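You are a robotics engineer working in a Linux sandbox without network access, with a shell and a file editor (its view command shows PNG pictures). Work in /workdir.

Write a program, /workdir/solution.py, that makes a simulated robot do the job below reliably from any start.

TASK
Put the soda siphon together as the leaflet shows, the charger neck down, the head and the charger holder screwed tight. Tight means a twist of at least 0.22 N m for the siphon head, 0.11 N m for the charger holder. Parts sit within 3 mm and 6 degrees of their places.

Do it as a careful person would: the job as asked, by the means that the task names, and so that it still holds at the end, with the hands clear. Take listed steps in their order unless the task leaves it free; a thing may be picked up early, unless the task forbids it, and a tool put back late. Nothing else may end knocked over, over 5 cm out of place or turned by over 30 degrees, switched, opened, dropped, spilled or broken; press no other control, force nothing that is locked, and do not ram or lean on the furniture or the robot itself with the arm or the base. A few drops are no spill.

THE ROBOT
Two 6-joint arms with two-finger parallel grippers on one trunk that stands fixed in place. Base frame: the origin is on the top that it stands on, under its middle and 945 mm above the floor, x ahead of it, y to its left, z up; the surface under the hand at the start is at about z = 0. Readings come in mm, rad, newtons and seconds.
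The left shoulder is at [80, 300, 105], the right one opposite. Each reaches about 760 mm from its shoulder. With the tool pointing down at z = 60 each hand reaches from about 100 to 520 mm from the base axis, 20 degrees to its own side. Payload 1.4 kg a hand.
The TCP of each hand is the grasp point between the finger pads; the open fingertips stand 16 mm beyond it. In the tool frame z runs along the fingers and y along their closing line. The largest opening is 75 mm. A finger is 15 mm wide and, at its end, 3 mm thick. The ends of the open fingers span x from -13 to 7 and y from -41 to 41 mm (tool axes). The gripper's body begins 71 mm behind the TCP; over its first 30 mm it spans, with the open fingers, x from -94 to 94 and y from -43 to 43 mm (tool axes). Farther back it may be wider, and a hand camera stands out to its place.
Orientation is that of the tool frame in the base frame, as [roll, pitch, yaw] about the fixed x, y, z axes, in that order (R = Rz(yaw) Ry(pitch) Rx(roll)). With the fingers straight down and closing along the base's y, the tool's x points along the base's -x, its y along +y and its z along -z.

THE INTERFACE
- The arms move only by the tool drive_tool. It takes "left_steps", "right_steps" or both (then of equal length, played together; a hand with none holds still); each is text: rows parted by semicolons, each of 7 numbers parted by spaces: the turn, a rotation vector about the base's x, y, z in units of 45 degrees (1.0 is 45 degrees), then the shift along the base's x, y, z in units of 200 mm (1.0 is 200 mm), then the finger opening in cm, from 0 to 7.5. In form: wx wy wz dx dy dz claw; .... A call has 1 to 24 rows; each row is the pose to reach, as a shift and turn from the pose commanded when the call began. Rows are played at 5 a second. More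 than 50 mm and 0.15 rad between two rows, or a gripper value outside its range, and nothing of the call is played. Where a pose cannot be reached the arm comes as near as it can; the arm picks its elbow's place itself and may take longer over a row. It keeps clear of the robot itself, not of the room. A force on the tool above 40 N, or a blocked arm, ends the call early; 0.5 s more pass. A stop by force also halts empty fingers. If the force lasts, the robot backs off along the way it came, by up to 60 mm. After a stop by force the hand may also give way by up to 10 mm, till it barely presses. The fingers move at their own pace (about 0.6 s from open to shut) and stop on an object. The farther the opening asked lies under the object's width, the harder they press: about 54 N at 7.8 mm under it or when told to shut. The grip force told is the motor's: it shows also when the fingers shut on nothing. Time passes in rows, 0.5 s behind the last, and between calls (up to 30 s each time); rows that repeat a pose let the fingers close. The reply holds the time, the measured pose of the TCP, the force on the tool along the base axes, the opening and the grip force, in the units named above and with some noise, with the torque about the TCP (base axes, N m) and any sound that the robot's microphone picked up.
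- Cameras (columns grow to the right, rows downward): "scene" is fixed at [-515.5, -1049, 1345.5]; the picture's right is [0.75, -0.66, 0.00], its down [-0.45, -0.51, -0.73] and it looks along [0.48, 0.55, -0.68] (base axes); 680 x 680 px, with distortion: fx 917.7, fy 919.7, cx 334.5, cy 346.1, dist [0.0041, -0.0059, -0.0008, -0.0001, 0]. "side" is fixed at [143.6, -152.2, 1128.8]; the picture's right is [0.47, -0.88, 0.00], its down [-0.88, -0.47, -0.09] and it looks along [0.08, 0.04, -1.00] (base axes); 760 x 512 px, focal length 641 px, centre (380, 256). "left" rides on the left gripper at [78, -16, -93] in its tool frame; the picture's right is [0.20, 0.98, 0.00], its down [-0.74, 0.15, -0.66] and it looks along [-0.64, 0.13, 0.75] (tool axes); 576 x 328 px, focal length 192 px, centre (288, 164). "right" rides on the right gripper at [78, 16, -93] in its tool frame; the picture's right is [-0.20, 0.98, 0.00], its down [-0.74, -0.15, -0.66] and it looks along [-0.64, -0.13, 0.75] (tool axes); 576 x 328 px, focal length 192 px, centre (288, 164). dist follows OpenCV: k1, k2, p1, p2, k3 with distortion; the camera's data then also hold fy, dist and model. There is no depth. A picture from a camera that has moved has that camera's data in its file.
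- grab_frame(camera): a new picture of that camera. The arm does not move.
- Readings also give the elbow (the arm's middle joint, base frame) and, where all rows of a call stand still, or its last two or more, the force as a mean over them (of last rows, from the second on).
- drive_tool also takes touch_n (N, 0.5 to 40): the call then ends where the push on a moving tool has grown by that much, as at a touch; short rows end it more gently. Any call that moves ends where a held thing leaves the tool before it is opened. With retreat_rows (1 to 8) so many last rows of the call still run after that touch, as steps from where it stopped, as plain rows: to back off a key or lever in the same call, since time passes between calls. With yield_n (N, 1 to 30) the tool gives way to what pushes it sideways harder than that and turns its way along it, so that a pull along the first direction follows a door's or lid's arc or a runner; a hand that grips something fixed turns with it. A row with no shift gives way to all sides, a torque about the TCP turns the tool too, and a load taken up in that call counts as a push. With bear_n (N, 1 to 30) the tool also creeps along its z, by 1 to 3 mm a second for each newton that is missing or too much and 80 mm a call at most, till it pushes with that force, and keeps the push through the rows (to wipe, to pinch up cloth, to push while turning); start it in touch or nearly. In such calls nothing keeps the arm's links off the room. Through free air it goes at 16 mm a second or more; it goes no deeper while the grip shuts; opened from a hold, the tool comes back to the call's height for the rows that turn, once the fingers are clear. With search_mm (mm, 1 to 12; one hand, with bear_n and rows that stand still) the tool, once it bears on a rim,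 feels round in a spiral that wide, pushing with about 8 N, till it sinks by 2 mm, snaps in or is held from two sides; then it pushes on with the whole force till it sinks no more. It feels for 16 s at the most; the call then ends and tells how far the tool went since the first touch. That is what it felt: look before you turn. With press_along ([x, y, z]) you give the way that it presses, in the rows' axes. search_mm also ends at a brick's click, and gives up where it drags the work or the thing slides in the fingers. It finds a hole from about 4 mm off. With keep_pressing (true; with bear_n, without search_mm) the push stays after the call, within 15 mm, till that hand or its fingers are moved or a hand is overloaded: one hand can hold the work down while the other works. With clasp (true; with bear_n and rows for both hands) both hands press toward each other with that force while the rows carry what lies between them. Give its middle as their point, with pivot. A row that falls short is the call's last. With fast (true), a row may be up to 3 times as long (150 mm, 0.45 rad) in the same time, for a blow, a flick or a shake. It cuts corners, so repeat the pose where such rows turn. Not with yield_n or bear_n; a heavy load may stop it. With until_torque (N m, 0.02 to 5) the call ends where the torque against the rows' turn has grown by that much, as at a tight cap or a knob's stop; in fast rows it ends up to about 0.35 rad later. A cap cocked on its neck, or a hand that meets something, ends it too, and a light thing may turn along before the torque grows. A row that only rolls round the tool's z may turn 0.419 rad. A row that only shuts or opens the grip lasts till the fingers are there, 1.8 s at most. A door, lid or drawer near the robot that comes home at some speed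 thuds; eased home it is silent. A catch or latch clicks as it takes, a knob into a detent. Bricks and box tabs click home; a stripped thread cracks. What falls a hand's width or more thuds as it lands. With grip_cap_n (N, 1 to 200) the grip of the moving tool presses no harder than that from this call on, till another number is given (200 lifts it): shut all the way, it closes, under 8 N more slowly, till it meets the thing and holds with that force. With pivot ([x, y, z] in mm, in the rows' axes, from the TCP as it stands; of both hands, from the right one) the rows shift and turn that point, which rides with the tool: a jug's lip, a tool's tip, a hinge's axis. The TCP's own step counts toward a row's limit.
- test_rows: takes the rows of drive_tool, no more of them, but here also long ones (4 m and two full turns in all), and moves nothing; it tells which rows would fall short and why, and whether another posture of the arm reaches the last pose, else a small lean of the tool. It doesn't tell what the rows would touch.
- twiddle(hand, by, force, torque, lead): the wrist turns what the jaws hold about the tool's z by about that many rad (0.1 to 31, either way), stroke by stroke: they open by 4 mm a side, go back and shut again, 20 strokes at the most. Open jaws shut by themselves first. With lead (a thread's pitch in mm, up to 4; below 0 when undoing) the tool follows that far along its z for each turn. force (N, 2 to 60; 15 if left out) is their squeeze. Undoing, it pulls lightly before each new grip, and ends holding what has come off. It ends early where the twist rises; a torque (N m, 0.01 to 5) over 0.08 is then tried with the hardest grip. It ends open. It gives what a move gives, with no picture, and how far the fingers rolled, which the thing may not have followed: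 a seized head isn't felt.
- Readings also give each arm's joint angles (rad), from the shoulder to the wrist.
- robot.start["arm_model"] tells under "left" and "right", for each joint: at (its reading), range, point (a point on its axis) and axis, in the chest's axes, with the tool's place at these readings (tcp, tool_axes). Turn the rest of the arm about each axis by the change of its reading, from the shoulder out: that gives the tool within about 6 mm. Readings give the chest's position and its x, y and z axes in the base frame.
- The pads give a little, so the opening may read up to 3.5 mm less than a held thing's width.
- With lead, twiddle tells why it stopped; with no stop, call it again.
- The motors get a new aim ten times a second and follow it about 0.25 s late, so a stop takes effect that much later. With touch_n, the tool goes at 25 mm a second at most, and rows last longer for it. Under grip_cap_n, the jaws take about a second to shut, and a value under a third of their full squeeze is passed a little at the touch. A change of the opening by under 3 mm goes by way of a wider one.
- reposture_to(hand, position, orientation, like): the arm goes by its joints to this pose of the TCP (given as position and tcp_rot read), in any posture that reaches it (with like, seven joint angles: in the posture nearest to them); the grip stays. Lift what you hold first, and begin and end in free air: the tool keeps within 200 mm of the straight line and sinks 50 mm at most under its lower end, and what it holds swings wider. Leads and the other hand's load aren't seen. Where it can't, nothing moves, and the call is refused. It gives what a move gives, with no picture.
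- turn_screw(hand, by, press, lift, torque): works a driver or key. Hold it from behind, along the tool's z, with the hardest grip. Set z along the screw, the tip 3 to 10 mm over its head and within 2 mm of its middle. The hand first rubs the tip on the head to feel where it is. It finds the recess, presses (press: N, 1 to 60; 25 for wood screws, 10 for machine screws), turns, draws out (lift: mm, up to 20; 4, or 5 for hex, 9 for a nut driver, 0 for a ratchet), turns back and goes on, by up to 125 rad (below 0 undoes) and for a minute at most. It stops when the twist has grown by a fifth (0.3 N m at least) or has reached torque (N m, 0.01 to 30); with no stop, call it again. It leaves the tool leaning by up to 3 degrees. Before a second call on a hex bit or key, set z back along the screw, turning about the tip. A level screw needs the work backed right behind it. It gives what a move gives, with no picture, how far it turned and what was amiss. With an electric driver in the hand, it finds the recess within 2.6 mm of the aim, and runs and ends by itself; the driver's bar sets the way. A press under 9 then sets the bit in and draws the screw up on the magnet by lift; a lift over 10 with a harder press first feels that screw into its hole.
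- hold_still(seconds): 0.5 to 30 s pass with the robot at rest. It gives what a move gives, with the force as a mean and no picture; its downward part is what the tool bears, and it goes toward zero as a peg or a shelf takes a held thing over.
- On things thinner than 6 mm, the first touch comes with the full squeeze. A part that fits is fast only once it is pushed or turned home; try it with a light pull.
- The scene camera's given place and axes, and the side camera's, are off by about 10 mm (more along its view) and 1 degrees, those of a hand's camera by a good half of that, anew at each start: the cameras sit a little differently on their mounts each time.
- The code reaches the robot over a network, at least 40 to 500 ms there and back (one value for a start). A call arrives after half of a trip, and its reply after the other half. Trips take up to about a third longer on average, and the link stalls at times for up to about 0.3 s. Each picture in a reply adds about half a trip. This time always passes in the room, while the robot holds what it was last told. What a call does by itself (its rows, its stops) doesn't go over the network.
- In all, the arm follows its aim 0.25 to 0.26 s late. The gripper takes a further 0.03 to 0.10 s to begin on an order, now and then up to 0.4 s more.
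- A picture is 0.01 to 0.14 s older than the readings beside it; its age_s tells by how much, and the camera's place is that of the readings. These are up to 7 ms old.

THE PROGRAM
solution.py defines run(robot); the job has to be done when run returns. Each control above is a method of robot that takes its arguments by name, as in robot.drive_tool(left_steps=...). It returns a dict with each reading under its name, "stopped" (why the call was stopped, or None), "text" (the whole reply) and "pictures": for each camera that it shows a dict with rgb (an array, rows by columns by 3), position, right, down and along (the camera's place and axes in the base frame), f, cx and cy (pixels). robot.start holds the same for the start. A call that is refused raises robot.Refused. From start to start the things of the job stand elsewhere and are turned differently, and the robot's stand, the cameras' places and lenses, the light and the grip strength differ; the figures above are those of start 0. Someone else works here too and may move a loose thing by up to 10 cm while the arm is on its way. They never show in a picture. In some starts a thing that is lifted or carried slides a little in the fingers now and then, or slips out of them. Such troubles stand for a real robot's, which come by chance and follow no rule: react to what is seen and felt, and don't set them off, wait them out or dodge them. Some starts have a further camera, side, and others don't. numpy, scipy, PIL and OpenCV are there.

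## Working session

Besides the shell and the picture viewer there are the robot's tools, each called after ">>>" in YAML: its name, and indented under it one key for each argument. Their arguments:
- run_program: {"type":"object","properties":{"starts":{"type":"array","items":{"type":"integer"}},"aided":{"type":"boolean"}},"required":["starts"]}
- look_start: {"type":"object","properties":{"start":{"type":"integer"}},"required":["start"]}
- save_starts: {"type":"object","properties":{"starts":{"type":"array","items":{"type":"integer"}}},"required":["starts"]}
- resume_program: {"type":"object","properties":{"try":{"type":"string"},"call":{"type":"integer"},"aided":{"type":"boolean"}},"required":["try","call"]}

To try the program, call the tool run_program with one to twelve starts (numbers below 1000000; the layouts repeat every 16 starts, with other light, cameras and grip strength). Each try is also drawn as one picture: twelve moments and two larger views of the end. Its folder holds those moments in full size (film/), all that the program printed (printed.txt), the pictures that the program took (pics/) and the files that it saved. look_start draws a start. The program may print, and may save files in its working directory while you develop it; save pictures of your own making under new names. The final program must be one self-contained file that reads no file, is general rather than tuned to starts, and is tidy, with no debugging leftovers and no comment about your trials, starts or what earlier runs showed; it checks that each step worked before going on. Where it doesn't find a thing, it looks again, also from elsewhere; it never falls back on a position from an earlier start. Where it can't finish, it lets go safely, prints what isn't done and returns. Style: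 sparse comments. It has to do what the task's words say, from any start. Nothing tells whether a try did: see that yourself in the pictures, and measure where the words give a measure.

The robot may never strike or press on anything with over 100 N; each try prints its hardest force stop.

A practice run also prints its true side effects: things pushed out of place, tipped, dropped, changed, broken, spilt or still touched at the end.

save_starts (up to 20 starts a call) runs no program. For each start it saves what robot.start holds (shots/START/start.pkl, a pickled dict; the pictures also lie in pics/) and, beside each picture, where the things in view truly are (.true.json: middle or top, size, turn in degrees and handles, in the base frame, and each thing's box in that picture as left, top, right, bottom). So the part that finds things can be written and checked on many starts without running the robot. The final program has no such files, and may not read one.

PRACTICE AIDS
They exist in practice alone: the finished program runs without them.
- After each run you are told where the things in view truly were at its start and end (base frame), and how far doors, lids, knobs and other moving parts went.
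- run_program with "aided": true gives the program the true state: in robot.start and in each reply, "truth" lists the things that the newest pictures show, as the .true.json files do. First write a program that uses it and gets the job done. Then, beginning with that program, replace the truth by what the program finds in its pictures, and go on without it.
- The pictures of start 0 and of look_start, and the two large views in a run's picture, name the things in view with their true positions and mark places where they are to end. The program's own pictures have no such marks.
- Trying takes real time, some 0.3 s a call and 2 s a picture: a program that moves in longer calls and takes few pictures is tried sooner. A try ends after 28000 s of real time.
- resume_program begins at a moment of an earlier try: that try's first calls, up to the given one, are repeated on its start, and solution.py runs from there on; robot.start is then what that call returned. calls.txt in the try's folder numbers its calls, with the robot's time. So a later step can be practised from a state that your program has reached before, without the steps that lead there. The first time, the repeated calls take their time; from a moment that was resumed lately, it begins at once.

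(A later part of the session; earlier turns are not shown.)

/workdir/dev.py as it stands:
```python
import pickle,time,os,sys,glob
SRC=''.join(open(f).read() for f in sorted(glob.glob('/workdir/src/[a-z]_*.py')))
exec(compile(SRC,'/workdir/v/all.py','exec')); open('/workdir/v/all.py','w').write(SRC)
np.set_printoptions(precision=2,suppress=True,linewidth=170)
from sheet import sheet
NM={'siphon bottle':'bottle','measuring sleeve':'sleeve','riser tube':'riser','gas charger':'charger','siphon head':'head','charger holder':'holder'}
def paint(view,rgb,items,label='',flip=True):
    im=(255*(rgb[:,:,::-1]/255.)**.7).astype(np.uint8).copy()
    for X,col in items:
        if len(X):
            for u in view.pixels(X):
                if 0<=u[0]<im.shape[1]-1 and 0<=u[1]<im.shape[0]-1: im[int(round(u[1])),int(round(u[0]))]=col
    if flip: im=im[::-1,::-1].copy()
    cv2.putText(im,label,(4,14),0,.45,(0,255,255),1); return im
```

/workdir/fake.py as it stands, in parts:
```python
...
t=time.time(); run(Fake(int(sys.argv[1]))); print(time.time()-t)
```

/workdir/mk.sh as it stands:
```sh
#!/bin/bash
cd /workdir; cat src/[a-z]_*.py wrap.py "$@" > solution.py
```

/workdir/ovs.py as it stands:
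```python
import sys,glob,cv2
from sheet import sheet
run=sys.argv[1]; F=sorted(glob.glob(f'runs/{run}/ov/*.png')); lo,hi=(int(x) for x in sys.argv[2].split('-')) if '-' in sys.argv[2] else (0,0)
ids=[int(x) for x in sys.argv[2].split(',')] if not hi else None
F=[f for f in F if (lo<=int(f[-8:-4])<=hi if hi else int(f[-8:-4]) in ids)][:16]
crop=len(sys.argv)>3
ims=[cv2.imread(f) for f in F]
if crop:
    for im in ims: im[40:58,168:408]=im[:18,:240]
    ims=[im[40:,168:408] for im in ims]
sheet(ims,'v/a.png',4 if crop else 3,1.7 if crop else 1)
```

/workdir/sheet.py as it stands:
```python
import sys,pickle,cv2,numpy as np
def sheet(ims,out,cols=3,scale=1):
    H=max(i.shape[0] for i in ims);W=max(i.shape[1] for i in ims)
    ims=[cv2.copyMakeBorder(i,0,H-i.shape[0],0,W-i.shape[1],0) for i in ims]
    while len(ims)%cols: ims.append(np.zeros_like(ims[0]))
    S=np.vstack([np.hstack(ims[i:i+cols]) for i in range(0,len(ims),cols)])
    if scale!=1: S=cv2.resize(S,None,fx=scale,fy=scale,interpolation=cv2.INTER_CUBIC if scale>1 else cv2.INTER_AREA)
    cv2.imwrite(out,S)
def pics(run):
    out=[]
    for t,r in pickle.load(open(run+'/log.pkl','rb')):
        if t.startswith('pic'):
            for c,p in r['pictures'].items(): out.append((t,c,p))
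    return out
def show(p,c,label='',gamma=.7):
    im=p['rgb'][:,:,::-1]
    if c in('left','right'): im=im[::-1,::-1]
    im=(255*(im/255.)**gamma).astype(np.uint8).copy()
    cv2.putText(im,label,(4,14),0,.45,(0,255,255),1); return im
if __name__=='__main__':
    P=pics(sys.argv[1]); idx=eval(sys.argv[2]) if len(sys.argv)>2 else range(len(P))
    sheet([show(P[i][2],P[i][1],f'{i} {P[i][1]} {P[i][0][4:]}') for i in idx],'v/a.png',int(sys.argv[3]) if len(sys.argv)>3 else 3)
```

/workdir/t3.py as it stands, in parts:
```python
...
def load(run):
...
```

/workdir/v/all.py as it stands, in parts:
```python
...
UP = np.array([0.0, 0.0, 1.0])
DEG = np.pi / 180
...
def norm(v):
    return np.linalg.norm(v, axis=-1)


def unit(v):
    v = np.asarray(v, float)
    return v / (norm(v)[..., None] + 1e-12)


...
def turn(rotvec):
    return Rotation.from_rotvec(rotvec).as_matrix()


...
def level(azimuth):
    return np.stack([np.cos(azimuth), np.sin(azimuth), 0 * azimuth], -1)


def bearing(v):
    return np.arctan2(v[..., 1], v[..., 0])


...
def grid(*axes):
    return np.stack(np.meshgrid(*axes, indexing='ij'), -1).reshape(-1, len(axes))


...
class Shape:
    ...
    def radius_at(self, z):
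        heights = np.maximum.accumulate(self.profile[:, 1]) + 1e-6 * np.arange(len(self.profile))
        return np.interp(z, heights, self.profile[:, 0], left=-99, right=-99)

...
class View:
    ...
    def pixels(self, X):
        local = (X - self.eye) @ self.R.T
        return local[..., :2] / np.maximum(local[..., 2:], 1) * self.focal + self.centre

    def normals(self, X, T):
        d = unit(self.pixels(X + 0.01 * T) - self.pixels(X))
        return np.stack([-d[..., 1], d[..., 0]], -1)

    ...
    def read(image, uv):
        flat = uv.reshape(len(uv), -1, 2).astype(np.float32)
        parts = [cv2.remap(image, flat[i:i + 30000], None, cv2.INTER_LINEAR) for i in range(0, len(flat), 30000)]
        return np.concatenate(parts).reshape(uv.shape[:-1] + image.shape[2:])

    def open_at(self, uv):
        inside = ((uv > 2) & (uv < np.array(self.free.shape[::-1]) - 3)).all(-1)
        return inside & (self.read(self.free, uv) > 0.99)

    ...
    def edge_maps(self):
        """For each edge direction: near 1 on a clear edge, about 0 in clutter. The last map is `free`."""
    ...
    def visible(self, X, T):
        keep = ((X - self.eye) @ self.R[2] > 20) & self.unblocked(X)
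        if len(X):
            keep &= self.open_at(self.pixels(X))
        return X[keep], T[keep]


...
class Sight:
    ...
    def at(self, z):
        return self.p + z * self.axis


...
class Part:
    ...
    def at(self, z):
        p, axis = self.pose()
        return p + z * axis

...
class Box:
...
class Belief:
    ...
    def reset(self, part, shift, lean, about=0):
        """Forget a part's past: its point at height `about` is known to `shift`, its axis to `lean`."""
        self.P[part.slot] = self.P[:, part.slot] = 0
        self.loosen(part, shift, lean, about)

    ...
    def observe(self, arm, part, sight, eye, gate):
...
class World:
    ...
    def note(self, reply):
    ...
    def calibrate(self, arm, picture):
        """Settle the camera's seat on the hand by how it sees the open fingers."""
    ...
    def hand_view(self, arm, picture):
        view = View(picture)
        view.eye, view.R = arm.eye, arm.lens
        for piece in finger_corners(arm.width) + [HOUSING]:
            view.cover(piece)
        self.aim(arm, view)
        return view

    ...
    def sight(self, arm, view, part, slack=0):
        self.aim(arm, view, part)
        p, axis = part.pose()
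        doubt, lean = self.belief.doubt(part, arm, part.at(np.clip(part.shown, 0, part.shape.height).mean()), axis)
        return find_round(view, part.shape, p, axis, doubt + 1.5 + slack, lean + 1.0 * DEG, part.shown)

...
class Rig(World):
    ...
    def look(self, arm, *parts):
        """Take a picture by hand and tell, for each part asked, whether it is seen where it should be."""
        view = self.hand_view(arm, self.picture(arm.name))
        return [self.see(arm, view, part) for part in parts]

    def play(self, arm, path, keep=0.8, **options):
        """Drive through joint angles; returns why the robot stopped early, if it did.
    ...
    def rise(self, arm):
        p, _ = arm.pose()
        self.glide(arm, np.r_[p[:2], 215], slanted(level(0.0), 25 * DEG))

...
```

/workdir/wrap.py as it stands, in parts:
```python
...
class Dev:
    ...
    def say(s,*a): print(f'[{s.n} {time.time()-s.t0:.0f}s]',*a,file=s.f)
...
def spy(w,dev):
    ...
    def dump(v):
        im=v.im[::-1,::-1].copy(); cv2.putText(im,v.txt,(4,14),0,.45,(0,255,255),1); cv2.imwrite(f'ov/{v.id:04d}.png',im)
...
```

```bash
cd /workdir && cat > x4.py <<'E'
SV=np.array([[5,-15,94,82,116,87],[38,-7,86,79,88,-6],[70,-1,82,80,70,59],[77,-6,87,81,96,-86],[84,-3,100,76,139,-109],[30,-39,120,82,120,-110]])*DEG
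def main(dev):
    w=Rig(dev); spy(w,dev)
    for a in w.arms: dev.say('cal',w.calibrate(a,dev.start['pictures'][a.name])); w.rise(a)
    def go(a,q):
        n=int(np.abs(q-a.q).max()/.085)+2; w.play(a,np.linspace(a.q,q,n)[1:])
    for a in w.arms: go(a,SV[0])
    for a in w.arms:
        for q in SV:
            go(a,q); w.look(a)
        go(a,SV[0])
E
./mk.sh x4.py && for n in 1 5 10 13; do OMP_NUM_THREADS=1 timeout 100 python3 fake.py $n; done; python3 - <<'E'
from dev import *
import json
for n in range(16):
    st=pickle.load(open(f'shots/{n}/start.pkl','rb')); T={t['name']:t for c in st['pictures'] for t in json.load(open(f'shots/{n}/pics/000_{c}.true.json'))['things']}
    print(n,np.round(st['left_position']),np.round(st['right_position']),list(st['pictures']),[k for k in T if k not in NM and k not in('parts block','leaflet','short straw','napkin caddy')])
print(T['leaflet'],T['parts block'])
E
```

```text
1.073354721069336
1.2180557250976562
1.1916611194610596
1.0609452724456787
0 [397. 296. 110.] [ 388. -221.  122.] ['scene', 'right', 'left', 'side'] []
1 [398. 298. 136.] [ 305. -297.  134.] ['scene', 'right', 'left', 'side'] ['round tray', 'glass jar']
2 [397. 296. 117.] [ 397. -297.  122.] ['scene', 'right', 'left', 'side'] []
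3 [398. 297. 121.] [ 304. -297.  126.] ['scene', 'right', 'left', 'side'] ['glass jar']
4 [397. 297. 118.] [ 398. -297.  122.] ['scene', 'right', 'left', 'side'] ['round tray']
5 [396. 296. 122.] [ 305. -297.  121.] ['scene', 'right', 'left', 'side'] ['straw caddy', 'glass jar']
6 [398. 296. 118.] [ 305. -297.  126.] ['scene', 'right', 'left', 'side'] ['round tray', 'glass jar']
7 [397. 297. 117.] [ 397. -297.  122.] ['scene', 'right', 'left', 'side'] ['round tray']
8 [304. 297. 131.] [ 396. -296.  126.] ['scene', 'right', 'left', 'side'] ['round tray']
9 [396. 296. 117.] [ 397. -297.  122.] ['scene', 'right', 'left', 'side'] ['round tray']
10 [393. 297. 123.] [ 302. -300.  127.] ['scene', 'right', 'left', 'side'] ['glass jar']
11 [306. 297. 129.] [ 397. -297.  120.] ['scene', 'right', 'left', 'side'] ['round tray']
12 [396. 299. 116.] [ 397. -296.  122.] ['scene', 'right', 'left', 'side'] ['round tray']
13 [398. 297. 121.] [ 304. -297.  138.] ['scene', 'right', 'left', 'side'] ['round tray', 'glass jar']
14 [398. 297. 117.] [ 398. -296.  122.] ['scene', 'right', 'left', 'side'] ['round tray']
15 [397. 297. 117.] [ 397. -297.  122.] ['scene', 'right', 'left', 'side'] []
{'name': 'leaflet', 'centre': [517.0, -338.0, 133.0], 'size': [420.0, 193.0, 265.0], 'yaw': -89.0, 'tilt': 0, 'foot_top_z': [0.0, 265.0], 'box': [133, 136, 296, 324]} {'name': 'parts block', 'centre': [246.0, 167.0, 26.0], 'size': [150.0, 60.0, 52.0], 'yaw': -88.0, 'tilt': 0, 'foot_top_z': [0.0, 52.0], 'box': [378, 343, 426, 411]}
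```

```bash
cd /workdir && python3 - <<'E'
import json,glob
for n in range(16):
    T={t['name']+str(t['centre']):t for f in glob.glob(f'shots/{n}/pics/*.true.json') for t in json.load(open(f))['things']}
    print(n,[(t['name'],t['centre'],t['size']) for t in T.values() if t['name'] in('round tray','glass jar','straw caddy')])
E
```

```text
0 []
1 [('round tray', [170.0, -650.0, 12.0], [350.0, 350.0, 24.0]), ('glass jar', [763.0, 393.0, 10.0], [120.0, 120.0, 245.0])]
2 []
3 [('glass jar', [813.0, 293.0, 10.0], [120.0, 120.0, 245.0])]
4 [('round tray', [270.0, -650.0, 12.0], [350.0, 350.0, 24.0])]
5 [('straw caddy', [690.0, 530.0, -70.0], [140.0, 85.0, 85.0]), ('glass jar', [813.0, 293.0, 10.0], [120.0, 120.0, 245.0])]
6 [('round tray', [220.0, -700.0, 12.0], [350.0, 350.0, 24.0]), ('glass jar', [813.0, 343.0, 10.0], [120.0, 120.0, 245.0])]
7 [('round tray', [270.0, -700.0, 12.0], [350.0, 350.0, 24.0])]
8 [('round tray', [270.0, -700.0, 12.0], [350.0, 350.0, 24.0])]
9 [('round tray', [270.0, -650.0, 12.0], [350.0, 350.0, 24.0])]
10 [('glass jar', [763.0, 343.0, 10.0], [120.0, 120.0, 245.0])]
11 [('round tray', [270.0, -550.0, 12.0], [350.0, 350.0, 24.0])]
12 [('round tray', [270.0, -550.0, 12.0], [350.0, 350.0, 24.0])]
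13 [('round tray', [220.0, -650.0, 12.0], [350.0, 350.0, 24.0]), ('glass jar', [813.0, 393.0, 10.0], [120.0, 120.0, 245.0])]
14 [('round tray', [270.0, -550.0, 12.0], [350.0, 350.0, 24.0])]
15 []
```

>>> run_program:
  starts: [160,161,162,163,164,165,166,167,168,170,171,172]
  aided: true

```text
start 160: the program ran to its end; ended at 91 s after 34 calls; force stops 0; side effects: none; picture: runs/014_start160/film.png
truly, at the start (base frame, mm): siphon bottle middle [287.0, -187.0, 90.0], turned 32.0 degrees; measuring sleeve middle [199.0, 26.0, 31.0], turned -115.0 degrees; riser tube middle [249.0, 29.0, 91.0], turned -118.0 degrees; gas charger middle [226.0, -15.0, 68.0], turned -118.0 degrees; siphon head middle [394.0, 27.0, 32.0], turned 107.0 degrees; charger holder middle [141.0, -56.0, 33.0], turned 86.0 degrees; leaflet middle [558.0, -302.0, 133.0], turned -91.0 degrees; parts block middle [249.0, 29.0, 26.0], turned -118.0 degrees; napkin caddy middle [725.0, 315.0, -59.0], turned -90.0 degrees
truly, at the end (base frame, mm): siphon bottle middle [287.0, -187.0, 90.0], turned 32.0 degrees; measuring sleeve middle [199.0, 26.0, 31.0], turned -115.0 degrees; riser tube middle [249.0, 29.0, 91.0], turned -118.0 degrees; gas charger middle [226.0, -15.0, 68.0], turned -118.0 degrees; siphon head middle [394.0, 27.0, 32.0], turned 107.0 degrees; charger holder middle [141.0, -56.0, 33.0], turned 86.0 degrees; leaflet middle [558.0, -302.0, 133.0], turned -91.0 degrees; parts block middle [249.0, 29.0, 26.0], turned -118.0 degrees

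start 161: the program ran to its end; ended at 82 s after 34 calls; force stops 0; side effects: none; picture: runs/014_start161/film.png
truly, at the start (base frame, mm): siphon bottle middle [6.0, 130.0, 90.0], turned -87.0 degrees; measuring sleeve middle [309.0, -39.0, 30.0], turned -86.0 degrees; riser tube middle [203.0, 228.0, 91.0], turned -63.0 degrees; gas charger middle [226.0, 184.0, 68.0], turned -63.0 degrees; siphon head middle [133.0, 32.0, 32.0], turned 121.0 degrees; charger holder middle [271.0, -132.0, 33.0], turned 146.0 degrees; leaflet middle [444.0, -222.0, 133.0], turned -89.0 degrees; parts block middle [203.0, 228.0, 26.0], turned -63.0 degrees; napkin caddy middle [625.0, 415.0, -59.0], turned -90.0 degrees; round tray middle [170.0, -650.0, 12.0], turned -90.0 degrees; glass jar middle [763.0, 393.0, 10.0], turned -70.0 degrees
truly, at the end (base frame, mm): siphon bottle middle [6.0, 130.0, 90.0], turned -87.0 degrees; measuring sleeve middle [309.0, -39.0, 30.0], turned -86.0 degrees; riser tube middle [203.0, 228.0, 91.0], turned -63.0 degrees; gas charger middle [226.0, 184.0, 68.0], turned -63.0 degrees; siphon head middle [133.0, 32.0, 32.0], turned 121.0 degrees; charger holder middle [271.0, -132.0, 33.0], turned 146.0 degrees; leaflet middle [444.0, -222.0, 133.0], turned -89.0 degrees; parts block middle [203.0, 228.0, 26.0], turned -63.0 degrees; round tray middle [170.0, -650.0, 12.0], turned -90.0 degrees

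start 162: the program ran to its end; ended at 76 s after 34 calls; force stops 0; side effects: none; picture: runs/014_start162/film.png
truly, at the start (base frame, mm): siphon bottle middle [238.0, -36.0, 90.0], turned -53.0 degrees; measuring sleeve middle [291.0, 232.0, 30.0], turned 17.0 degrees; riser tube middle [209.0, 149.0, 91.0], turned -77.0 degrees; gas charger middle [221.0, 101.0, 68.0], turned -77.0 degrees; siphon head middle [376.0, -100.0, 32.0], turned 8.0 degrees; charger holder middle [299.0, -319.0, 33.0], turned 35.0 degrees; leaflet middle [550.0, -340.0, 133.0], turned -89.0 degrees; parts block middle [209.0, 149.0, 26.0], turned -77.0 degrees; napkin caddy middle [725.0, 315.0, -59.0], turned -90.0 degrees; short straw middle [706.0, 475.0, -52.0], turned -75.0 degrees
truly, at the end (base frame, mm): siphon bottle middle [238.0, -36.0, 90.0], turned -53.0 degrees; measuring sleeve middle [291.0, 232.0, 30.0], turned 17.0 degrees; riser tube middle [209.0, 149.0, 91.0], turned -77.0 degrees; gas charger middle [221.0, 101.0, 68.0], turned -77.0 degrees; siphon head middle [376.0, -100.0, 32.0], turned 8.0 degrees; charger holder middle [299.0, -319.0, 33.0], turned 35.0 degrees; leaflet middle [550.0, -340.0, 133.0], turned -89.0 degrees; parts block middle [209.0, 149.0, 26.0], turned -77.0 degrees

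start 163: the program ran to its end; ended at 85 s after 34 calls; force stops 0; side effects: none; picture: runs/014_start163/film.png
truly, at the start (base frame, mm): siphon bottle middle [293.0, -20.0, 90.0], turned -53.0 degrees; measuring sleeve middle [106.0, -37.0, 30.0], turned -32.0 degrees; riser tube middle [259.0, 168.0, 91.0], turned -70.0 degrees; gas charger middle [276.0, 121.0, 68.0], turned -70.0 degrees; siphon head middle [256.0, -189.0, 32.0], turned 67.0 degrees; charger holder middle [256.0, -316.0, 33.0], turned 59.0 degrees; leaflet middle [479.0, -330.0, 133.0], turned -84.0 degrees; parts block middle [259.0, 168.0, 26.0], turned -70.0 degrees; napkin caddy middle [675.0, 315.0, -59.0], turned -90.0 degrees; short straw middle [658.0, 483.0, -53.0], turned -73.0 degrees; short straw middle [674.0, 476.0, -51.0], turned -82.0 degrees; short straw middle [663.0, 491.0, -51.0], turned -62.0 degrees; short straw middle [660.0, 500.0, -51.0], turned -52.0 degrees; short straw middle [682.0, 476.0, -50.0], turned -51.0 degrees; short straw middle [676.0, 519.0, -53.0], turned -68.0 degrees; straw caddy middle [690.0, 530.0, -70.0], turned -90.0 degrees
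truly, at the end (base frame, mm): siphon bottle middle [293.0, -20.0, 90.0], turned -53.0 degrees; measuring sleeve middle [106.0, -37.0, 30.0], turned -32.0 degrees; riser tube middle [259.0, 168.0, 91.0], turned -70.0 degrees; gas charger middle [276.0, 121.0, 68.0], turned -70.0 degrees; siphon head middle [256.0, -189.0, 32.0], turned 67.0 degrees; charger holder middle [256.0, -316.0, 33.0], turned 59.0 degrees; leaflet middle [479.0, -330.0, 133.0], turned -84.0 degrees; parts block middle [259.0, 168.0, 26.0], turned -70.0 degrees

start 164: the program ran to its end; ended at 87 s after 34 calls; force stops 0; side effects: none; picture: runs/014_start164/film.png
truly, at the start (base frame, mm): siphon bottle middle [244.0, -1.0, 90.0], turned -156.0 degrees; measuring sleeve middle [313.0, 121.0, 30.0], turned 167.0 degrees; riser tube middle [423.0, 217.0, 91.0], turned -89.0 degrees; gas charger middle [424.0, 168.0, 68.0], turned -86.0 degrees; siphon head middle [361.0, -64.0, 32.0], turned -113.0 degrees; charger holder middle [270.0, -137.0, 33.0], turned 24.0 degrees; parts block middle [420.0, 218.0, 26.0], turned -86.0 degrees; leaflet middle [530.0, -171.0, 133.0], turned -88.0 degrees; round tray middle [270.0, -650.0, 12.0], turned -90.0 degrees; napkin caddy middle [725.0, 415.0, -59.0], turned -90.0 degrees; short straw middle [706.0, 575.0, -52.0], turned -75.0 degrees
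truly, at the end (base frame, mm): siphon bottle middle [244.0, -1.0, 90.0], turned -156.0 degrees; measuring sleeve middle [313.0, 121.0, 30.0], turned 167.0 degrees; riser tube middle [423.0, 217.0, 91.0], turned -89.0 degrees; gas charger middle [424.0, 168.0, 68.0], turned -86.0 degrees; siphon head middle [361.0, -64.0, 32.0], turned -113.0 degrees; charger holder middle [270.0, -137.0, 33.0], turned 24.0 degrees; parts block middle [420.0, 218.0, 26.0], turned -86.0 degrees; leaflet middle [530.0, -171.0, 133.0], turned -88.0 degrees; round tray middle [270.0, -650.0, 12.0], turned -90.0 degrees

start 165: the program ran to its end; ended at 83 s after 34 calls; force stops 0; side effects: none; picture: runs/014_start165/film.png
truly, at the start (base frame, mm): siphon bottle middle [164.0, -60.0, 90.0], turned 83.0 degrees; measuring sleeve middle [92.0, 107.0, 30.0], turned 114.0 degrees; riser tube middle [327.0, 188.0, 91.0], turned -59.0 degrees; gas charger middle [353.0, 146.0, 68.0], turned -59.0 degrees; siphon head middle [65.0, -164.0, 32.0], turned 27.0 degrees; charger holder middle [215.0, -265.0, 33.0], turned 168.0 degrees; leaflet middle [446.0, -255.0, 133.0], turned -77.0 degrees; parts block middle [327.0, 188.0, 26.0], turned -59.0 degrees; napkin caddy middle [675.0, 315.0, -59.0], turned -90.0 degrees; short straw middle [656.0, 475.0, -52.0], turned -75.0 degrees; short straw middle [674.0, 476.0, -51.0], turned -82.0 degrees; straw caddy middle [690.0, 530.0, -70.0], turned -90.0 degrees; bar spoon middle [803.0, 302.0, -9.0], turned 59.0 degrees; bar spoon middle [800.0, 295.0, -10.0], turned 89.0 degrees; bar spoon middle [810.0, 303.0, -8.0], turned 42.0 degrees; glass jar middle [813.0, 293.0, 10.0], turned -70.0 degrees
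truly, at the end (base frame, mm): siphon bottle middle [164.0, -60.0, 90.0], turned 83.0 degrees; measuring sleeve middle [92.0, 107.0, 30.0], turned 114.0 degrees; riser tube middle [327.0, 188.0, 91.0], turned -59.0 degrees; gas charger middle [353.0, 146.0, 68.0], turned -59.0 degrees; siphon head middle [65.0, -164.0, 32.0], turned 27.0 degrees; charger holder middle [215.0, -265.0, 33.0], turned 168.0 degrees; leaflet middle [446.0, -255.0, 133.0], turned -77.0 degrees; parts block middle [327.0, 188.0, 26.0], turned -59.0 degrees

start 166: the program ran to its end; ended at 79 s after 34 calls; force stops 0; side effects: none; picture: runs/014_start166/film.png
truly, at the start (base frame, mm): siphon bottle middle [302.0, -42.0, 90.0], turned -67.0 degrees; measuring sleeve middle [180.0, -35.0, 30.0], turned 97.0 degrees; riser tube middle [171.0, 149.0, 91.0], turned -80.0 degrees; gas charger middle [179.0, 100.0, 68.0], turned -80.0 degrees; siphon head middle [127.0, -171.0, 32.0], turned -93.0 degrees; charger holder middle [266.0, -225.0, 33.0], turned 151.0 degrees; leaflet middle [479.0, -286.0, 133.0], turned -87.0 degrees; parts block middle [171.0, 149.0, 26.0], turned -80.0 degrees; napkin caddy middle [675.0, 365.0, -59.0], turned -90.0 degrees; round tray middle [220.0, -700.0, 12.0], turned -90.0 degrees; glass jar middle [813.0, 343.0, 10.0], turned -70.0 degrees
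truly, at the end (base frame, mm): siphon bottle middle [302.0, -42.0, 90.0], turned -67.0 degrees; measuring sleeve middle [180.0, -35.0, 30.0], turned 97.0 degrees; riser tube middle [171.0, 149.0, 91.0], turned -80.0 degrees; gas charger middle [179.0, 100.0, 68.0], turned -80.0 degrees; siphon head middle [127.0, -171.0, 32.0], turned -93.0 degrees; charger holder middle [266.0, -225.0, 33.0], turned 151.0 degrees; leaflet middle [479.0, -286.0, 133.0], turned -87.0 degrees; parts block middle [171.0, 149.0, 26.0], turned -80.0 degrees

start 167: the program ran to its end; ended at 76 s after 34 calls; force stops 0; side effects: none; picture: runs/014_start167/film.png
truly, at the start (base frame, mm): siphon bottle middle [359.0, -106.0, 90.0], turned 162.0 degrees; measuring sleeve middle [308.0, 19.0, 30.0], turned 73.0 degrees; riser tube middle [399.0, 188.0, 91.0], turned -66.0 degrees; gas charger middle [419.0, 142.0, 68.0], turned -66.0 degrees; siphon head middle [378.0, -259.0, 32.0], turned 95.0 degrees; charger holder middle [309.0, -218.0, 33.0], turned 124.0 degrees; parts block middle [399.0, 188.0, 26.0], turned -66.0 degrees; leaflet middle [553.0, -214.0, 133.0], turned -88.0 degrees; napkin caddy middle [725.0, 365.0, -59.0], turned -90.0 degrees; round tray middle [270.0, -700.0, 12.0], turned -90.0 degrees
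truly, at the end (base frame, mm): siphon bottle middle [359.0, -106.0, 90.0], turned 162.0 degrees; measuring sleeve middle [308.0, 19.0, 30.0], turned 73.0 degrees; riser tube middle [399.0, 188.0, 91.0], turned -66.0 degrees; gas charger middle [419.0, 142.0, 68.0], turned -66.0 degrees; siphon head middle [378.0, -259.0, 32.0], turned 95.0 degrees; charger holder middle [309.0, -218.0, 33.0], turned 124.0 degrees; parts block middle [399.0, 188.0, 26.0], turned -66.0 degrees; leaflet middle [553.0, -214.0, 133.0], turned -88.0 degrees

start 168: the program ran to its end; ended at 74 s after 34 calls; force stops 0; side effects: none; picture: runs/014_start168/film.png
truly, at the start (base frame, mm): siphon bottle middle [284.0, -38.0, 90.0], turned -19.0 degrees; measuring sleeve middle [236.0, 350.0, 30.0], turned 17.0 degrees; riser tube middle [222.0, 222.0, 91.0], turned -65.0 degrees; gas charger middle [255.0, 181.0, 68.0], turned -52.0 degrees; siphon head middle [255.0, -250.0, 32.0], turned -77.0 degrees; charger holder middle [349.0, -160.0, 33.0], turned 104.0 degrees; leaflet middle [543.0, -256.0, 133.0], turned -89.0 degrees; parts block middle [224.0, 220.0, 26.0], turned -52.0 degrees; round tray middle [270.0, -700.0, 12.0], turned -90.0 degrees
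truly, at the end (base frame, mm): siphon bottle middle [284.0, -38.0, 90.0], turned -19.0 degrees; measuring sleeve middle [236.0, 350.0, 30.0], turned 17.0 degrees; riser tube middle [222.0, 222.0, 91.0], turned -65.0 degrees; gas charger middle [255.0, 181.0, 68.0], turned -52.0 degrees; siphon head middle [255.0, -250.0, 32.0], turned -77.0 degrees; charger holder middle [349.0, -160.0, 33.0], turned 104.0 degrees; parts block middle [224.0, 220.0, 26.0], turned -52.0 degrees; leaflet middle [543.0, -256.0, 133.0], turned -89.0 degrees

start 170: the program ran to its end; ended at 88 s after 34 calls; force stops 0; side effects: none; picture: runs/014_start170/film.png
truly, at the start (base frame, mm): siphon bottle middle [261.0, 61.0, 90.0], turned -7.0 degrees; measuring sleeve middle [235.0, 206.0, 30.0], turned -28.0 degrees; riser tube middle [140.0, 171.0, 91.0], turned -105.0 degrees; gas charger middle [127.0, 123.0, 68.0], turned -105.0 degrees; siphon head middle [190.0, -81.0, 32.0], turned -73.0 degrees; charger holder middle [171.0, -256.0, 33.0], turned -90.0 degrees; leaflet middle [440.0, -178.0, 133.0], turned -93.0 degrees; parts block middle [140.0, 171.0, 26.0], turned -105.0 degrees; napkin caddy middle [625.0, 365.0, -59.0], turned -90.0 degrees; glass jar middle [763.0, 343.0, 10.0], turned -70.0 degrees; round tray middle [170.0, -700.0, 12.0], turned -90.0 degrees
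truly, at the end (base frame, mm): siphon bottle middle [261.0, 61.0, 90.0], turned -7.0 degrees; measuring sleeve middle [235.0, 206.0, 30.0], turned -28.0 degrees; riser tube middle [140.0, 171.0, 91.0], turned -105.0 degrees; gas charger middle [127.0, 123.0, 68.0], turned -105.0 degrees; siphon head middle [190.0, -81.0, 32.0], turned -73.0 degrees; charger holder middle [171.0, -256.0, 33.0], turned -90.0 degrees; leaflet middle [440.0, -178.0, 133.0], turned -93.0 degrees; parts block middle [140.0, 171.0, 26.0], turned -105.0 degrees; napkin caddy middle [625.0, 365.0, -59.0], turned -90.0 degrees

start 171: the program ran to its end; ended at 79 s after 34 calls; force stops 0; side effects: none; picture: runs/014_start171/film.png
truly, at the start (base frame, mm): siphon bottle middle [279.0, 202.0, 90.0], turned 16.0 degrees; measuring sleeve middle [336.0, 440.0, 30.0], turned 167.0 degrees; riser tube middle [442.0, 248.0, 91.0], turned -69.0 degrees; gas charger middle [460.0, 201.0, 68.0], turned -69.0 degrees; siphon head middle [164.0, -176.0, 32.0], turned 47.0 degrees; charger holder middle [280.0, 112.0, 33.0], turned 158.0 degrees; parts block middle [443.0, 248.0, 26.0], turned -69.0 degrees; leaflet middle [553.0, -101.0, 133.0], turned -89.0 degrees; round tray middle [270.0, -550.0, 12.0], turned -90.0 degrees
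truly, at the end (base frame, mm): siphon bottle middle [279.0, 202.0, 90.0], turned 16.0 degrees; measuring sleeve middle [336.0, 440.0, 30.0], turned 167.0 degrees; riser tube middle [442.0, 248.0, 91.0], turned -69.0 degrees; gas charger middle [460.0, 201.0, 68.0], turned -69.0 degrees; siphon head middle [164.0, -176.0, 32.0], turned 47.0 degrees; charger holder middle [280.0, 112.0, 33.0], turned 158.0 degrees; parts block middle [443.0, 248.0, 26.0], turned -69.0 degrees; round tray middle [270.0, -550.0, 12.0], turned -90.0 degrees; leaflet middle [553.0, -101.0, 133.0], turned -89.0 degrees

start 172: the program ran to its end; ended at 0 s after 0 calls; force stops 0; side effects: none; picture: runs/014_start172/film.png
truly, at the start (base frame, mm): siphon bottle middle [329.0, 188.0, 90.0], turned 175.0 degrees; measuring sleeve middle [197.0, 359.0, 30.0], turned -82.0 degrees; riser tube middle [355.0, 365.0, 91.0], turned -93.0 degrees; gas charger middle [353.0, 315.0, 68.0], turned -93.0 degrees; siphon head middle [148.0, -113.0, 32.0], turned 35.0 degrees; charger holder middle [199.0, 103.0, 33.0], turned -47.0 degrees; leaflet middle [531.0, -137.0, 133.0], turned -94.0 degrees; round tray middle [270.0, -550.0, 12.0], turned -90.0 degrees; parts block middle [355.0, 365.0, 26.0], turned -93.0 degrees
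truly, at the end (base frame, mm): siphon bottle middle [329.0, 188.0, 90.0], turned 175.0 degrees; measuring sleeve middle [197.0, 359.0, 30.0], turned -82.0 degrees; riser tube middle [355.0, 365.0, 91.0], turned -93.0 degrees; gas charger middle [353.0, 315.0, 68.0], turned -93.0 degrees; siphon head middle [148.0, -113.0, 32.0], turned 35.0 degrees; charger holder middle [199.0, 103.0, 33.0], turned -47.0 degrees; leaflet middle [531.0, -137.0, 133.0], turned -94.0 degrees; round tray middle [270.0, -550.0, 12.0], turned -90.0 degrees; parts block middle [355.0, 365.0, 26.0], turned -93.0 degrees
])); w.rise(a)
                                                                                  ~~~~~~^^^
  File "solution.py", line 868, in rise
    self.glide(arm, np.r_[p[:2], 215], slanted(level(0.0), 25 * DEG))
    ~~~~~~~~~~^^^^^^^^^^^^^^^^^^^^^^^^^^^^^^^^^^^^^^^^^^^^^^^^^^^^^^^
  File "solution.py", line 772, in glide
    return self.play(arm, self.line(arm, p, R, step, about), **options)
                          ~~~~~~~~~^^^^^^^^^^^^^^^^^^^^^^^^
  File "solution.py", line 768, in line
    raise Trouble(f'the {arm.name} arm cannot reach')
<run_path>.Trouble: the left arm cannot reach
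```

```bash
cd /workdir && python3 - <<'E'
from dev import *
for r in sorted(glob.glob('runs/014_*')):
    st=pickle.load(open(r+'/log.pkl','rb'))[0][2]; print(r[-3:],np.round(st['left_position']),np.round(st['left_tcp_rot'],2),st['left_joint angles'],np.round(st['right_position']),list(st['pictures'])[3:],os.popen(f'grep -c "cal True" {r}/dev.txt').read().strip())
E
python3 ovs.py 014_start161 1-40
```

```text
160 [397. 297. 110.] [-3.14 -0.01 -3.14] [0.007, 0.438, 0.0, 1.353, 1.365, 1.566, 0.007] [ 398. -296.  122.] ['side'] 2
161 [387. 222. 134.] [ 3.14 -0.01  3.14] [0.208, 0.436, 0.0, 1.257, 1.463, 1.574, 0.204] [ 304. -297.  132.] ['side'] 2
162 [397. 297. 117.] [-3.14 -0.01  3.14] [0.007, 0.438, 0.0, 1.323, 1.393, 1.566, 0.007] [ 397. -297.  122.] ['side'] 2
163 [398. 297. 121.] [-3.14 -0.01 -3.14] [0.007, 0.442, 0.0, 1.304, 1.407, 1.567, 0.007] [ 304. -297.  126.] ['side'] 2
164 [397. 297. 118.] [-3.14 -0.01 -3.14] [0.007, 0.438, 0.0, 1.319, 1.396, 1.567, 0.009] [ 398. -297.  122.] ['side'] 2
165 [396. 297. 122.] [-3.14 -0.01 -3.14] [0.007, 0.44, 0.0, 1.3, 1.415, 1.566, 0.005] [ 305. -297.  121.] ['side'] 2
166 [398. 296. 118.] [-3.14 -0.01 -3.14] [0.007, 0.438, 0.0, 1.316, 1.398, 1.566, 0.007] [ 305. -297.  126.] ['side'] 2
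167 [397. 297. 117.] [-3.14 -0.01  3.14] [0.007, 0.44, 0.0, 1.321, 1.396, 1.567, 0.007] [ 397. -297.  122.] ['side'] 2
168 [304. 297. 131.] [-3.14 -0.01 -3.14] [0.009, 0.072, 0.0, 1.728, 1.353, 1.566, 0.007] [ 396. -296.  126.] ['side'] 2
170 [393. 297. 123.] [-3.14 -0.03  3.14] [0.007, 0.44, 0.0, 1.3, 1.431, 1.566, 0.007] [ 302. -299.  127.] ['side'] 2
171 [306. 297. 130.] [-3.14  0.   -3.14] [0.009, 0.068, 0.0, 1.737, 1.337, 1.567, 0.009] [ 398. -297.  120.] ['side'] 2
172 [191. 626. 115.] [ 3.13  0.   -3.14] [-1.079, 0.374, 0.0, 1.419, 1.342, 1.571, -1.075] [ 397. -296.  122.] ['side'] 1
```

View /workdir/v/a.png

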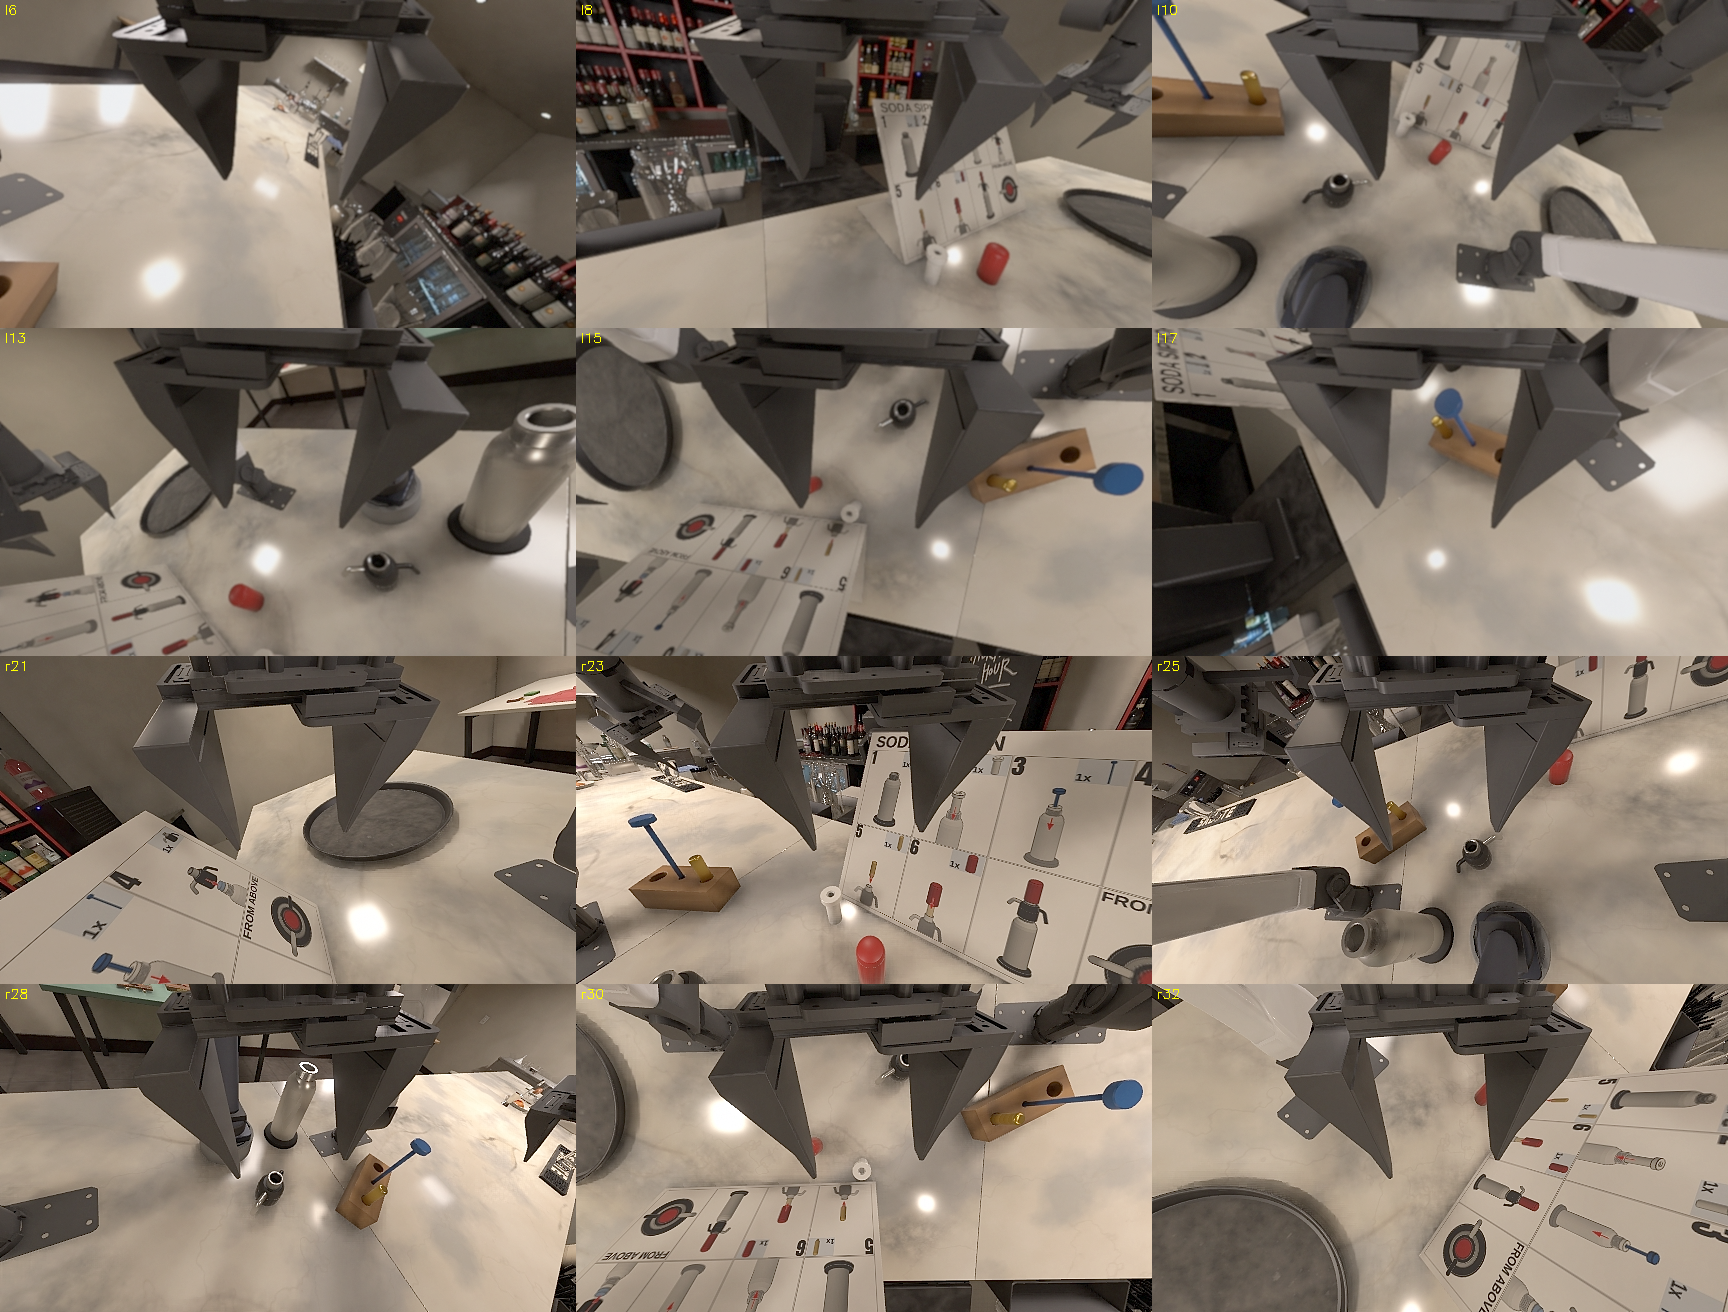

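```bash
cd /workdir && cat > sv.py <<'E'
from dev import *
def load(run):
    log=pickle.load(open(run+'/log.pkl','rb')); T={}
    for _,_,r in log[::-1]:
        for t in r.get('truth',[]): T[NM.get(t['name'],t['name'])]=t
    st=log[0][2]; rec=[]; last=st
    for n,kw,r in log[1:]:
        if n=='grab_frame':
            if kw['camera'] in('left','right'): rec.append((kw['camera'],last,r['pictures'][kw['camera']]))
        else: last=r
    return st,rec,T
RUNS=[r for r in sorted(glob.glob('runs/014_*')) if '172' not in r]
E
cat > s2.py <<'E'
from sv import *
out=[]
for run in RUNS[int(sys.argv[1])::2]:
    st,rec,T=load(run); w=World(); w.note(st)
    for a in w.arms: w.calibrate(a,st['pictures'][a.name])
    for k in NM.values():
        part=getattr(w,k); part.p=np.r_[T[k]['centre'][:2],T[k]['foot_top_z'][0]].astype(float); w.belief.reset(part,np.array([2,2,.5]),(2 if k in('riser','charger','sleeve') else .3)*DEG)
    w.riser.shown=(47,999); w.charger.shown=(17,999)
    t=T['parts block']; w.boxes['b']=Box(np.array(t['centre'],float),turn(UP*t['yaw']*DEG),np.array(t['size'],float)/2)
    for rep in range(2):
      for cam,r,pic in rec:
        w.note(r); a=getattr(w,cam); v=w.hand_view(a,pic)
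        G=grid(np.arange(0,450,15.),np.arange(-400,450,15.),[0.]); G=v.visible(G,G)[0]; ref=np.median(v.read(v.rgb,v.pixels(G)),0)
        for k in('holder','head','bottle','riser','charger','sleeve'):
            part=getattr(w,k); s=w.sight(a,v,part); ok=s.quality>.45 and s.count>=20 and w.belief.observe(a,part,s,v.eye,6)<6
            if rep and s.count>=20:
                zs={'riser':[163,165,168],'head':[10,20,30,40]}.get(k,np.linspace(max(part.shown[0],0)+8,part.shape.height-8,4)); n=unit(np.cross(s.axis,s.at(30)-v.eye))
                X=np.array([s.at(z)+f*part.shape.radius_at(z)*n for z in zs for f in(-.55,0,.55)]); X=v.visible(X,X)[0]
                if len(X)>4: out.append((run[-3:],k,ok,s.quality,s.count,norm(s.at(30)-v.eye),np.log(v.read(v.rgb,v.pixels(X))/ref),ref,norm(s.shift)))
        if rep: pickle.dump((v.eye,v.R),open(f'v/cam_{run[-3:]}_{[id(x[2]) for x in rec].index(id(pic))}.pkl','wb'))
pickle.dump(out,open(f'v/col{sys.argv[1]}.pkl','wb'))
E
for i in 0 1; do OMP_NUM_THREADS=1 timeout 500 python3 s2.py $i & done; wait; python3 - <<'E'
from dev import *
D=sum((pickle.load(open(f'v/col{i}.pkl','rb')) for i in(0,1)),[])
M=np.array([[1/3,1/3,1/3],[1,-1,0],[0,1,-1]])
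print('ref',np.percentile([d[7] for d in D],[2,50,98],axis=0))
for k in NM.values():
    d=[x for x in D if x[1]==k]; g=[x for x in d if x[2]]; F=np.array([np.median(x[6],0) for x in g])@M.T; A=np.vstack([x[6] for x in g])@M.T
    print(k,len(d),len(g),'q',np.percentile([x[3] for x in d],[5,25,50,90]),'shift',np.percentile([x[8] for x in g],[50,90]))
    print('   med',np.percentile(F,[2,50,98],axis=0).T.round(2).tolist(),'\n   pix',np.percentile(A,[10,50,90],axis=0).T.round(2).tolist())
E
```

```text
ref [[114.66  98.81  81.4 ]
 [135.43 117.12  98.83]
 [174.12 153.23 130.53]]
bottle 68 68 q [0.64 0.71 0.73 0.81] shift [1.93 5.12]
   med [[-0.79, -0.38, -0.22], [-0.02, 0.0, 0.06], [-0.02, 0.02, 0.05]] 
   pix [[-0.92, -0.38, -0.2], [-0.02, 0.0, 0.02], [-0.02, 0.02, 0.04]]
sleeve 54 54 q [0.57 0.61 0.69 0.76] shift [1.01 2.14]
   med [[-0.57, 0.02, 0.36], [-0.03, -0.02, 0.02], [-0.04, -0.02, 0.04]] 
   pix [[-0.46, 0.04, 0.3], [-0.04, -0.02, 0.02], [-0.04, -0.02, 0.03]]
riser 48 48 q [0.69 0.79 0.84 0.94] shift [2.45 3.71]
   med [[-1.02, -0.65, -0.13], [-0.65, -0.51, -0.29], [-0.58, -0.52, -0.41]] 
   pix [[-0.92, -0.64, -0.34], [-0.62, -0.51, -0.33], [-0.57, -0.53, -0.44]]
charger 61 59 q [0.55 0.62 0.71 0.85] shift [0.7  2.38]
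   med [[-1.04, -0.79, -0.59], [0.16, 0.22, 0.31], [0.55, 0.73, 0.85]] 
   pix [[-1.01, -0.78, -0.4], [0.13, 0.22, 0.32], [0.53, 0.73, 0.85]]
head 63 62 q [0.58 0.62 0.65 0.76] shift [2.86 9.93]
   med [[-1.51, -1.15, -0.64], [-0.04, -0.01, 0.03], [-0.07, -0.03, 0.01]] 
   pix [[-1.49, -1.16, -0.65], [-0.04, -0.01, 0.02], [-0.07, -0.03, 0.01]]
holder 61 60 q [0.78 0.86 0.92 0.97] shift [5.33 9.05]
   med [[-0.99, -0.83, -0.62], [0.81, 0.98, 1.07], [-0.02, 0.03, 0.05]] 
   pix [[-0.97, -0.82, -0.52], [0.73, 0.94, 1.05], [-0.04, 0.02, 0.06]]
```

```bash
cd /workdir && cat > s3.py <<'E'
from sv import *
acc={}; ims=[]; wood=[]
for run in RUNS[:8]:
    st,rec,T=load(run); w=World(); w.note(st)
    for a in w.arms: w.calibrate(a,st['pictures'][a.name])
    t=T['leaflet']; c=np.r_[t['centre'][:2],0]; e=level(t['yaw']*DEG); f=np.cross(UP,e); f*=np.sign(f[0])
    for i,(cam,r,pic) in enumerate(rec):
        w.note(r); v=w.hand_view(getattr(w,cam),pic); v.eye,v.R=pickle.load(open(f'v/cam_{run[-3:]}_{i}.pkl','rb'))
        def add(key,X,Tg):
            sh=X.shape[:-2]; X=X.reshape(-1,3); uv=v.pixels(X); ok=v.open_at(uv)&((X-v.eye)@v.R[2]>50); d=np.round(bearing(v.normals(X,Tg))/np.pi*12).astype(int)%12
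            u=np.clip(np.round(uv).astype(int),0,[575,327])+24; s=v.edge_maps[d,u[:,1],u[:,0]]*ok; acc[key]=acc.get(key,0)+np.array([s.reshape(sh+(-1,)).sum(-1),ok.reshape(sh+(-1,)).sum(-1)])
        s=np.linspace(-200,200,30)[:,None]*e
        for key,xs,zs in(('foot',np.arange(-110,-80,2.),np.arange(-4,16,2.)),('top',np.arange(10,70,3.),np.arange(250,275,2.))):
            g=grid(xs,zs); add(key,c+(g[:,:1]*f+g[:,1:]*UP)[:,None]+s,e); acc[key+'g']=g
        k=np.linspace(0,1,30)[:,None]; g=grid(np.arange(198,222,2.),np.arange(10,70,3.)); acc['sideg']=g
        for sg in(1,-1): add('side',c+sg*g[:,:1,None]*e+(-94*(1-k)+k*g[:,1:,None])*f+k*265*UP,unit(.5*f+UP))
        b=T['parts block']; X=np.r_[b['centre'][:2],52]+grid([-65,-25,25,65],[-20,20],[0])@turn(UP*b['yaw']*DEG).T; X=v.visible(X,X)[0]
        G=grid(np.arange(0,450,15.),np.arange(-400,450,15.),[0.]); G=v.visible(G,G)[0]; ref=np.median(v.read(v.rgb,v.pixels(G)),0)
        if len(X)>3: wood.append(np.median(np.log(v.read(v.rgb,v.pixels(X))/ref),0))
for k in('foot','top','side'):
    s=acc[k][0]/acc[k][1]; print(k,[(acc[k+'g'][i].tolist(),round(s[i],2)) for i in np.argsort(-s)[:6]])
print(np.percentile(np.array(wood)@np.array([[1/3,1/3,1/3],[1,-1,0],[0,1,-1]]).T,[5,50,95],axis=0).T)
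E
OMP_NUM_THREADS=1 timeout 500 python3 s3.py
```

```text
foot [([-94.0, 2.0], np.float64(0.4)), ([-96.0, 4.0], np.float64(0.4)), ([-94.0, 0.0], np.float64(0.4)), ([-96.0, 6.0], np.float64(0.4)), ([-92.0, -2.0], np.float64(0.4)), ([-92.0, -4.0], np.float64(0.4))]
top [([58.0, 268.0], np.float64(0.5)), ([67.0, 268.0], np.float64(0.49)), ([37.0, 270.0], np.float64(0.48)), ([40.0, 270.0], np.float64(0.48)), ([49.0, 270.0], np.float64(0.48)), ([55.0, 268.0], np.float64(0.48))]
side [([210.0, 49.0], np.float64(0.33)), ([210.0, 52.0], np.float64(0.33)), ([210.0, 58.0], np.float64(0.32)), ([210.0, 55.0], np.float64(0.32)), ([210.0, 46.0], np.float64(0.32)), ([210.0, 61.0], np.float64(0.31))]
[[-0.68 -0.46 -0.26]
 [ 0.18  0.22  0.24]
 [ 0.12  0.24  0.33]]
```

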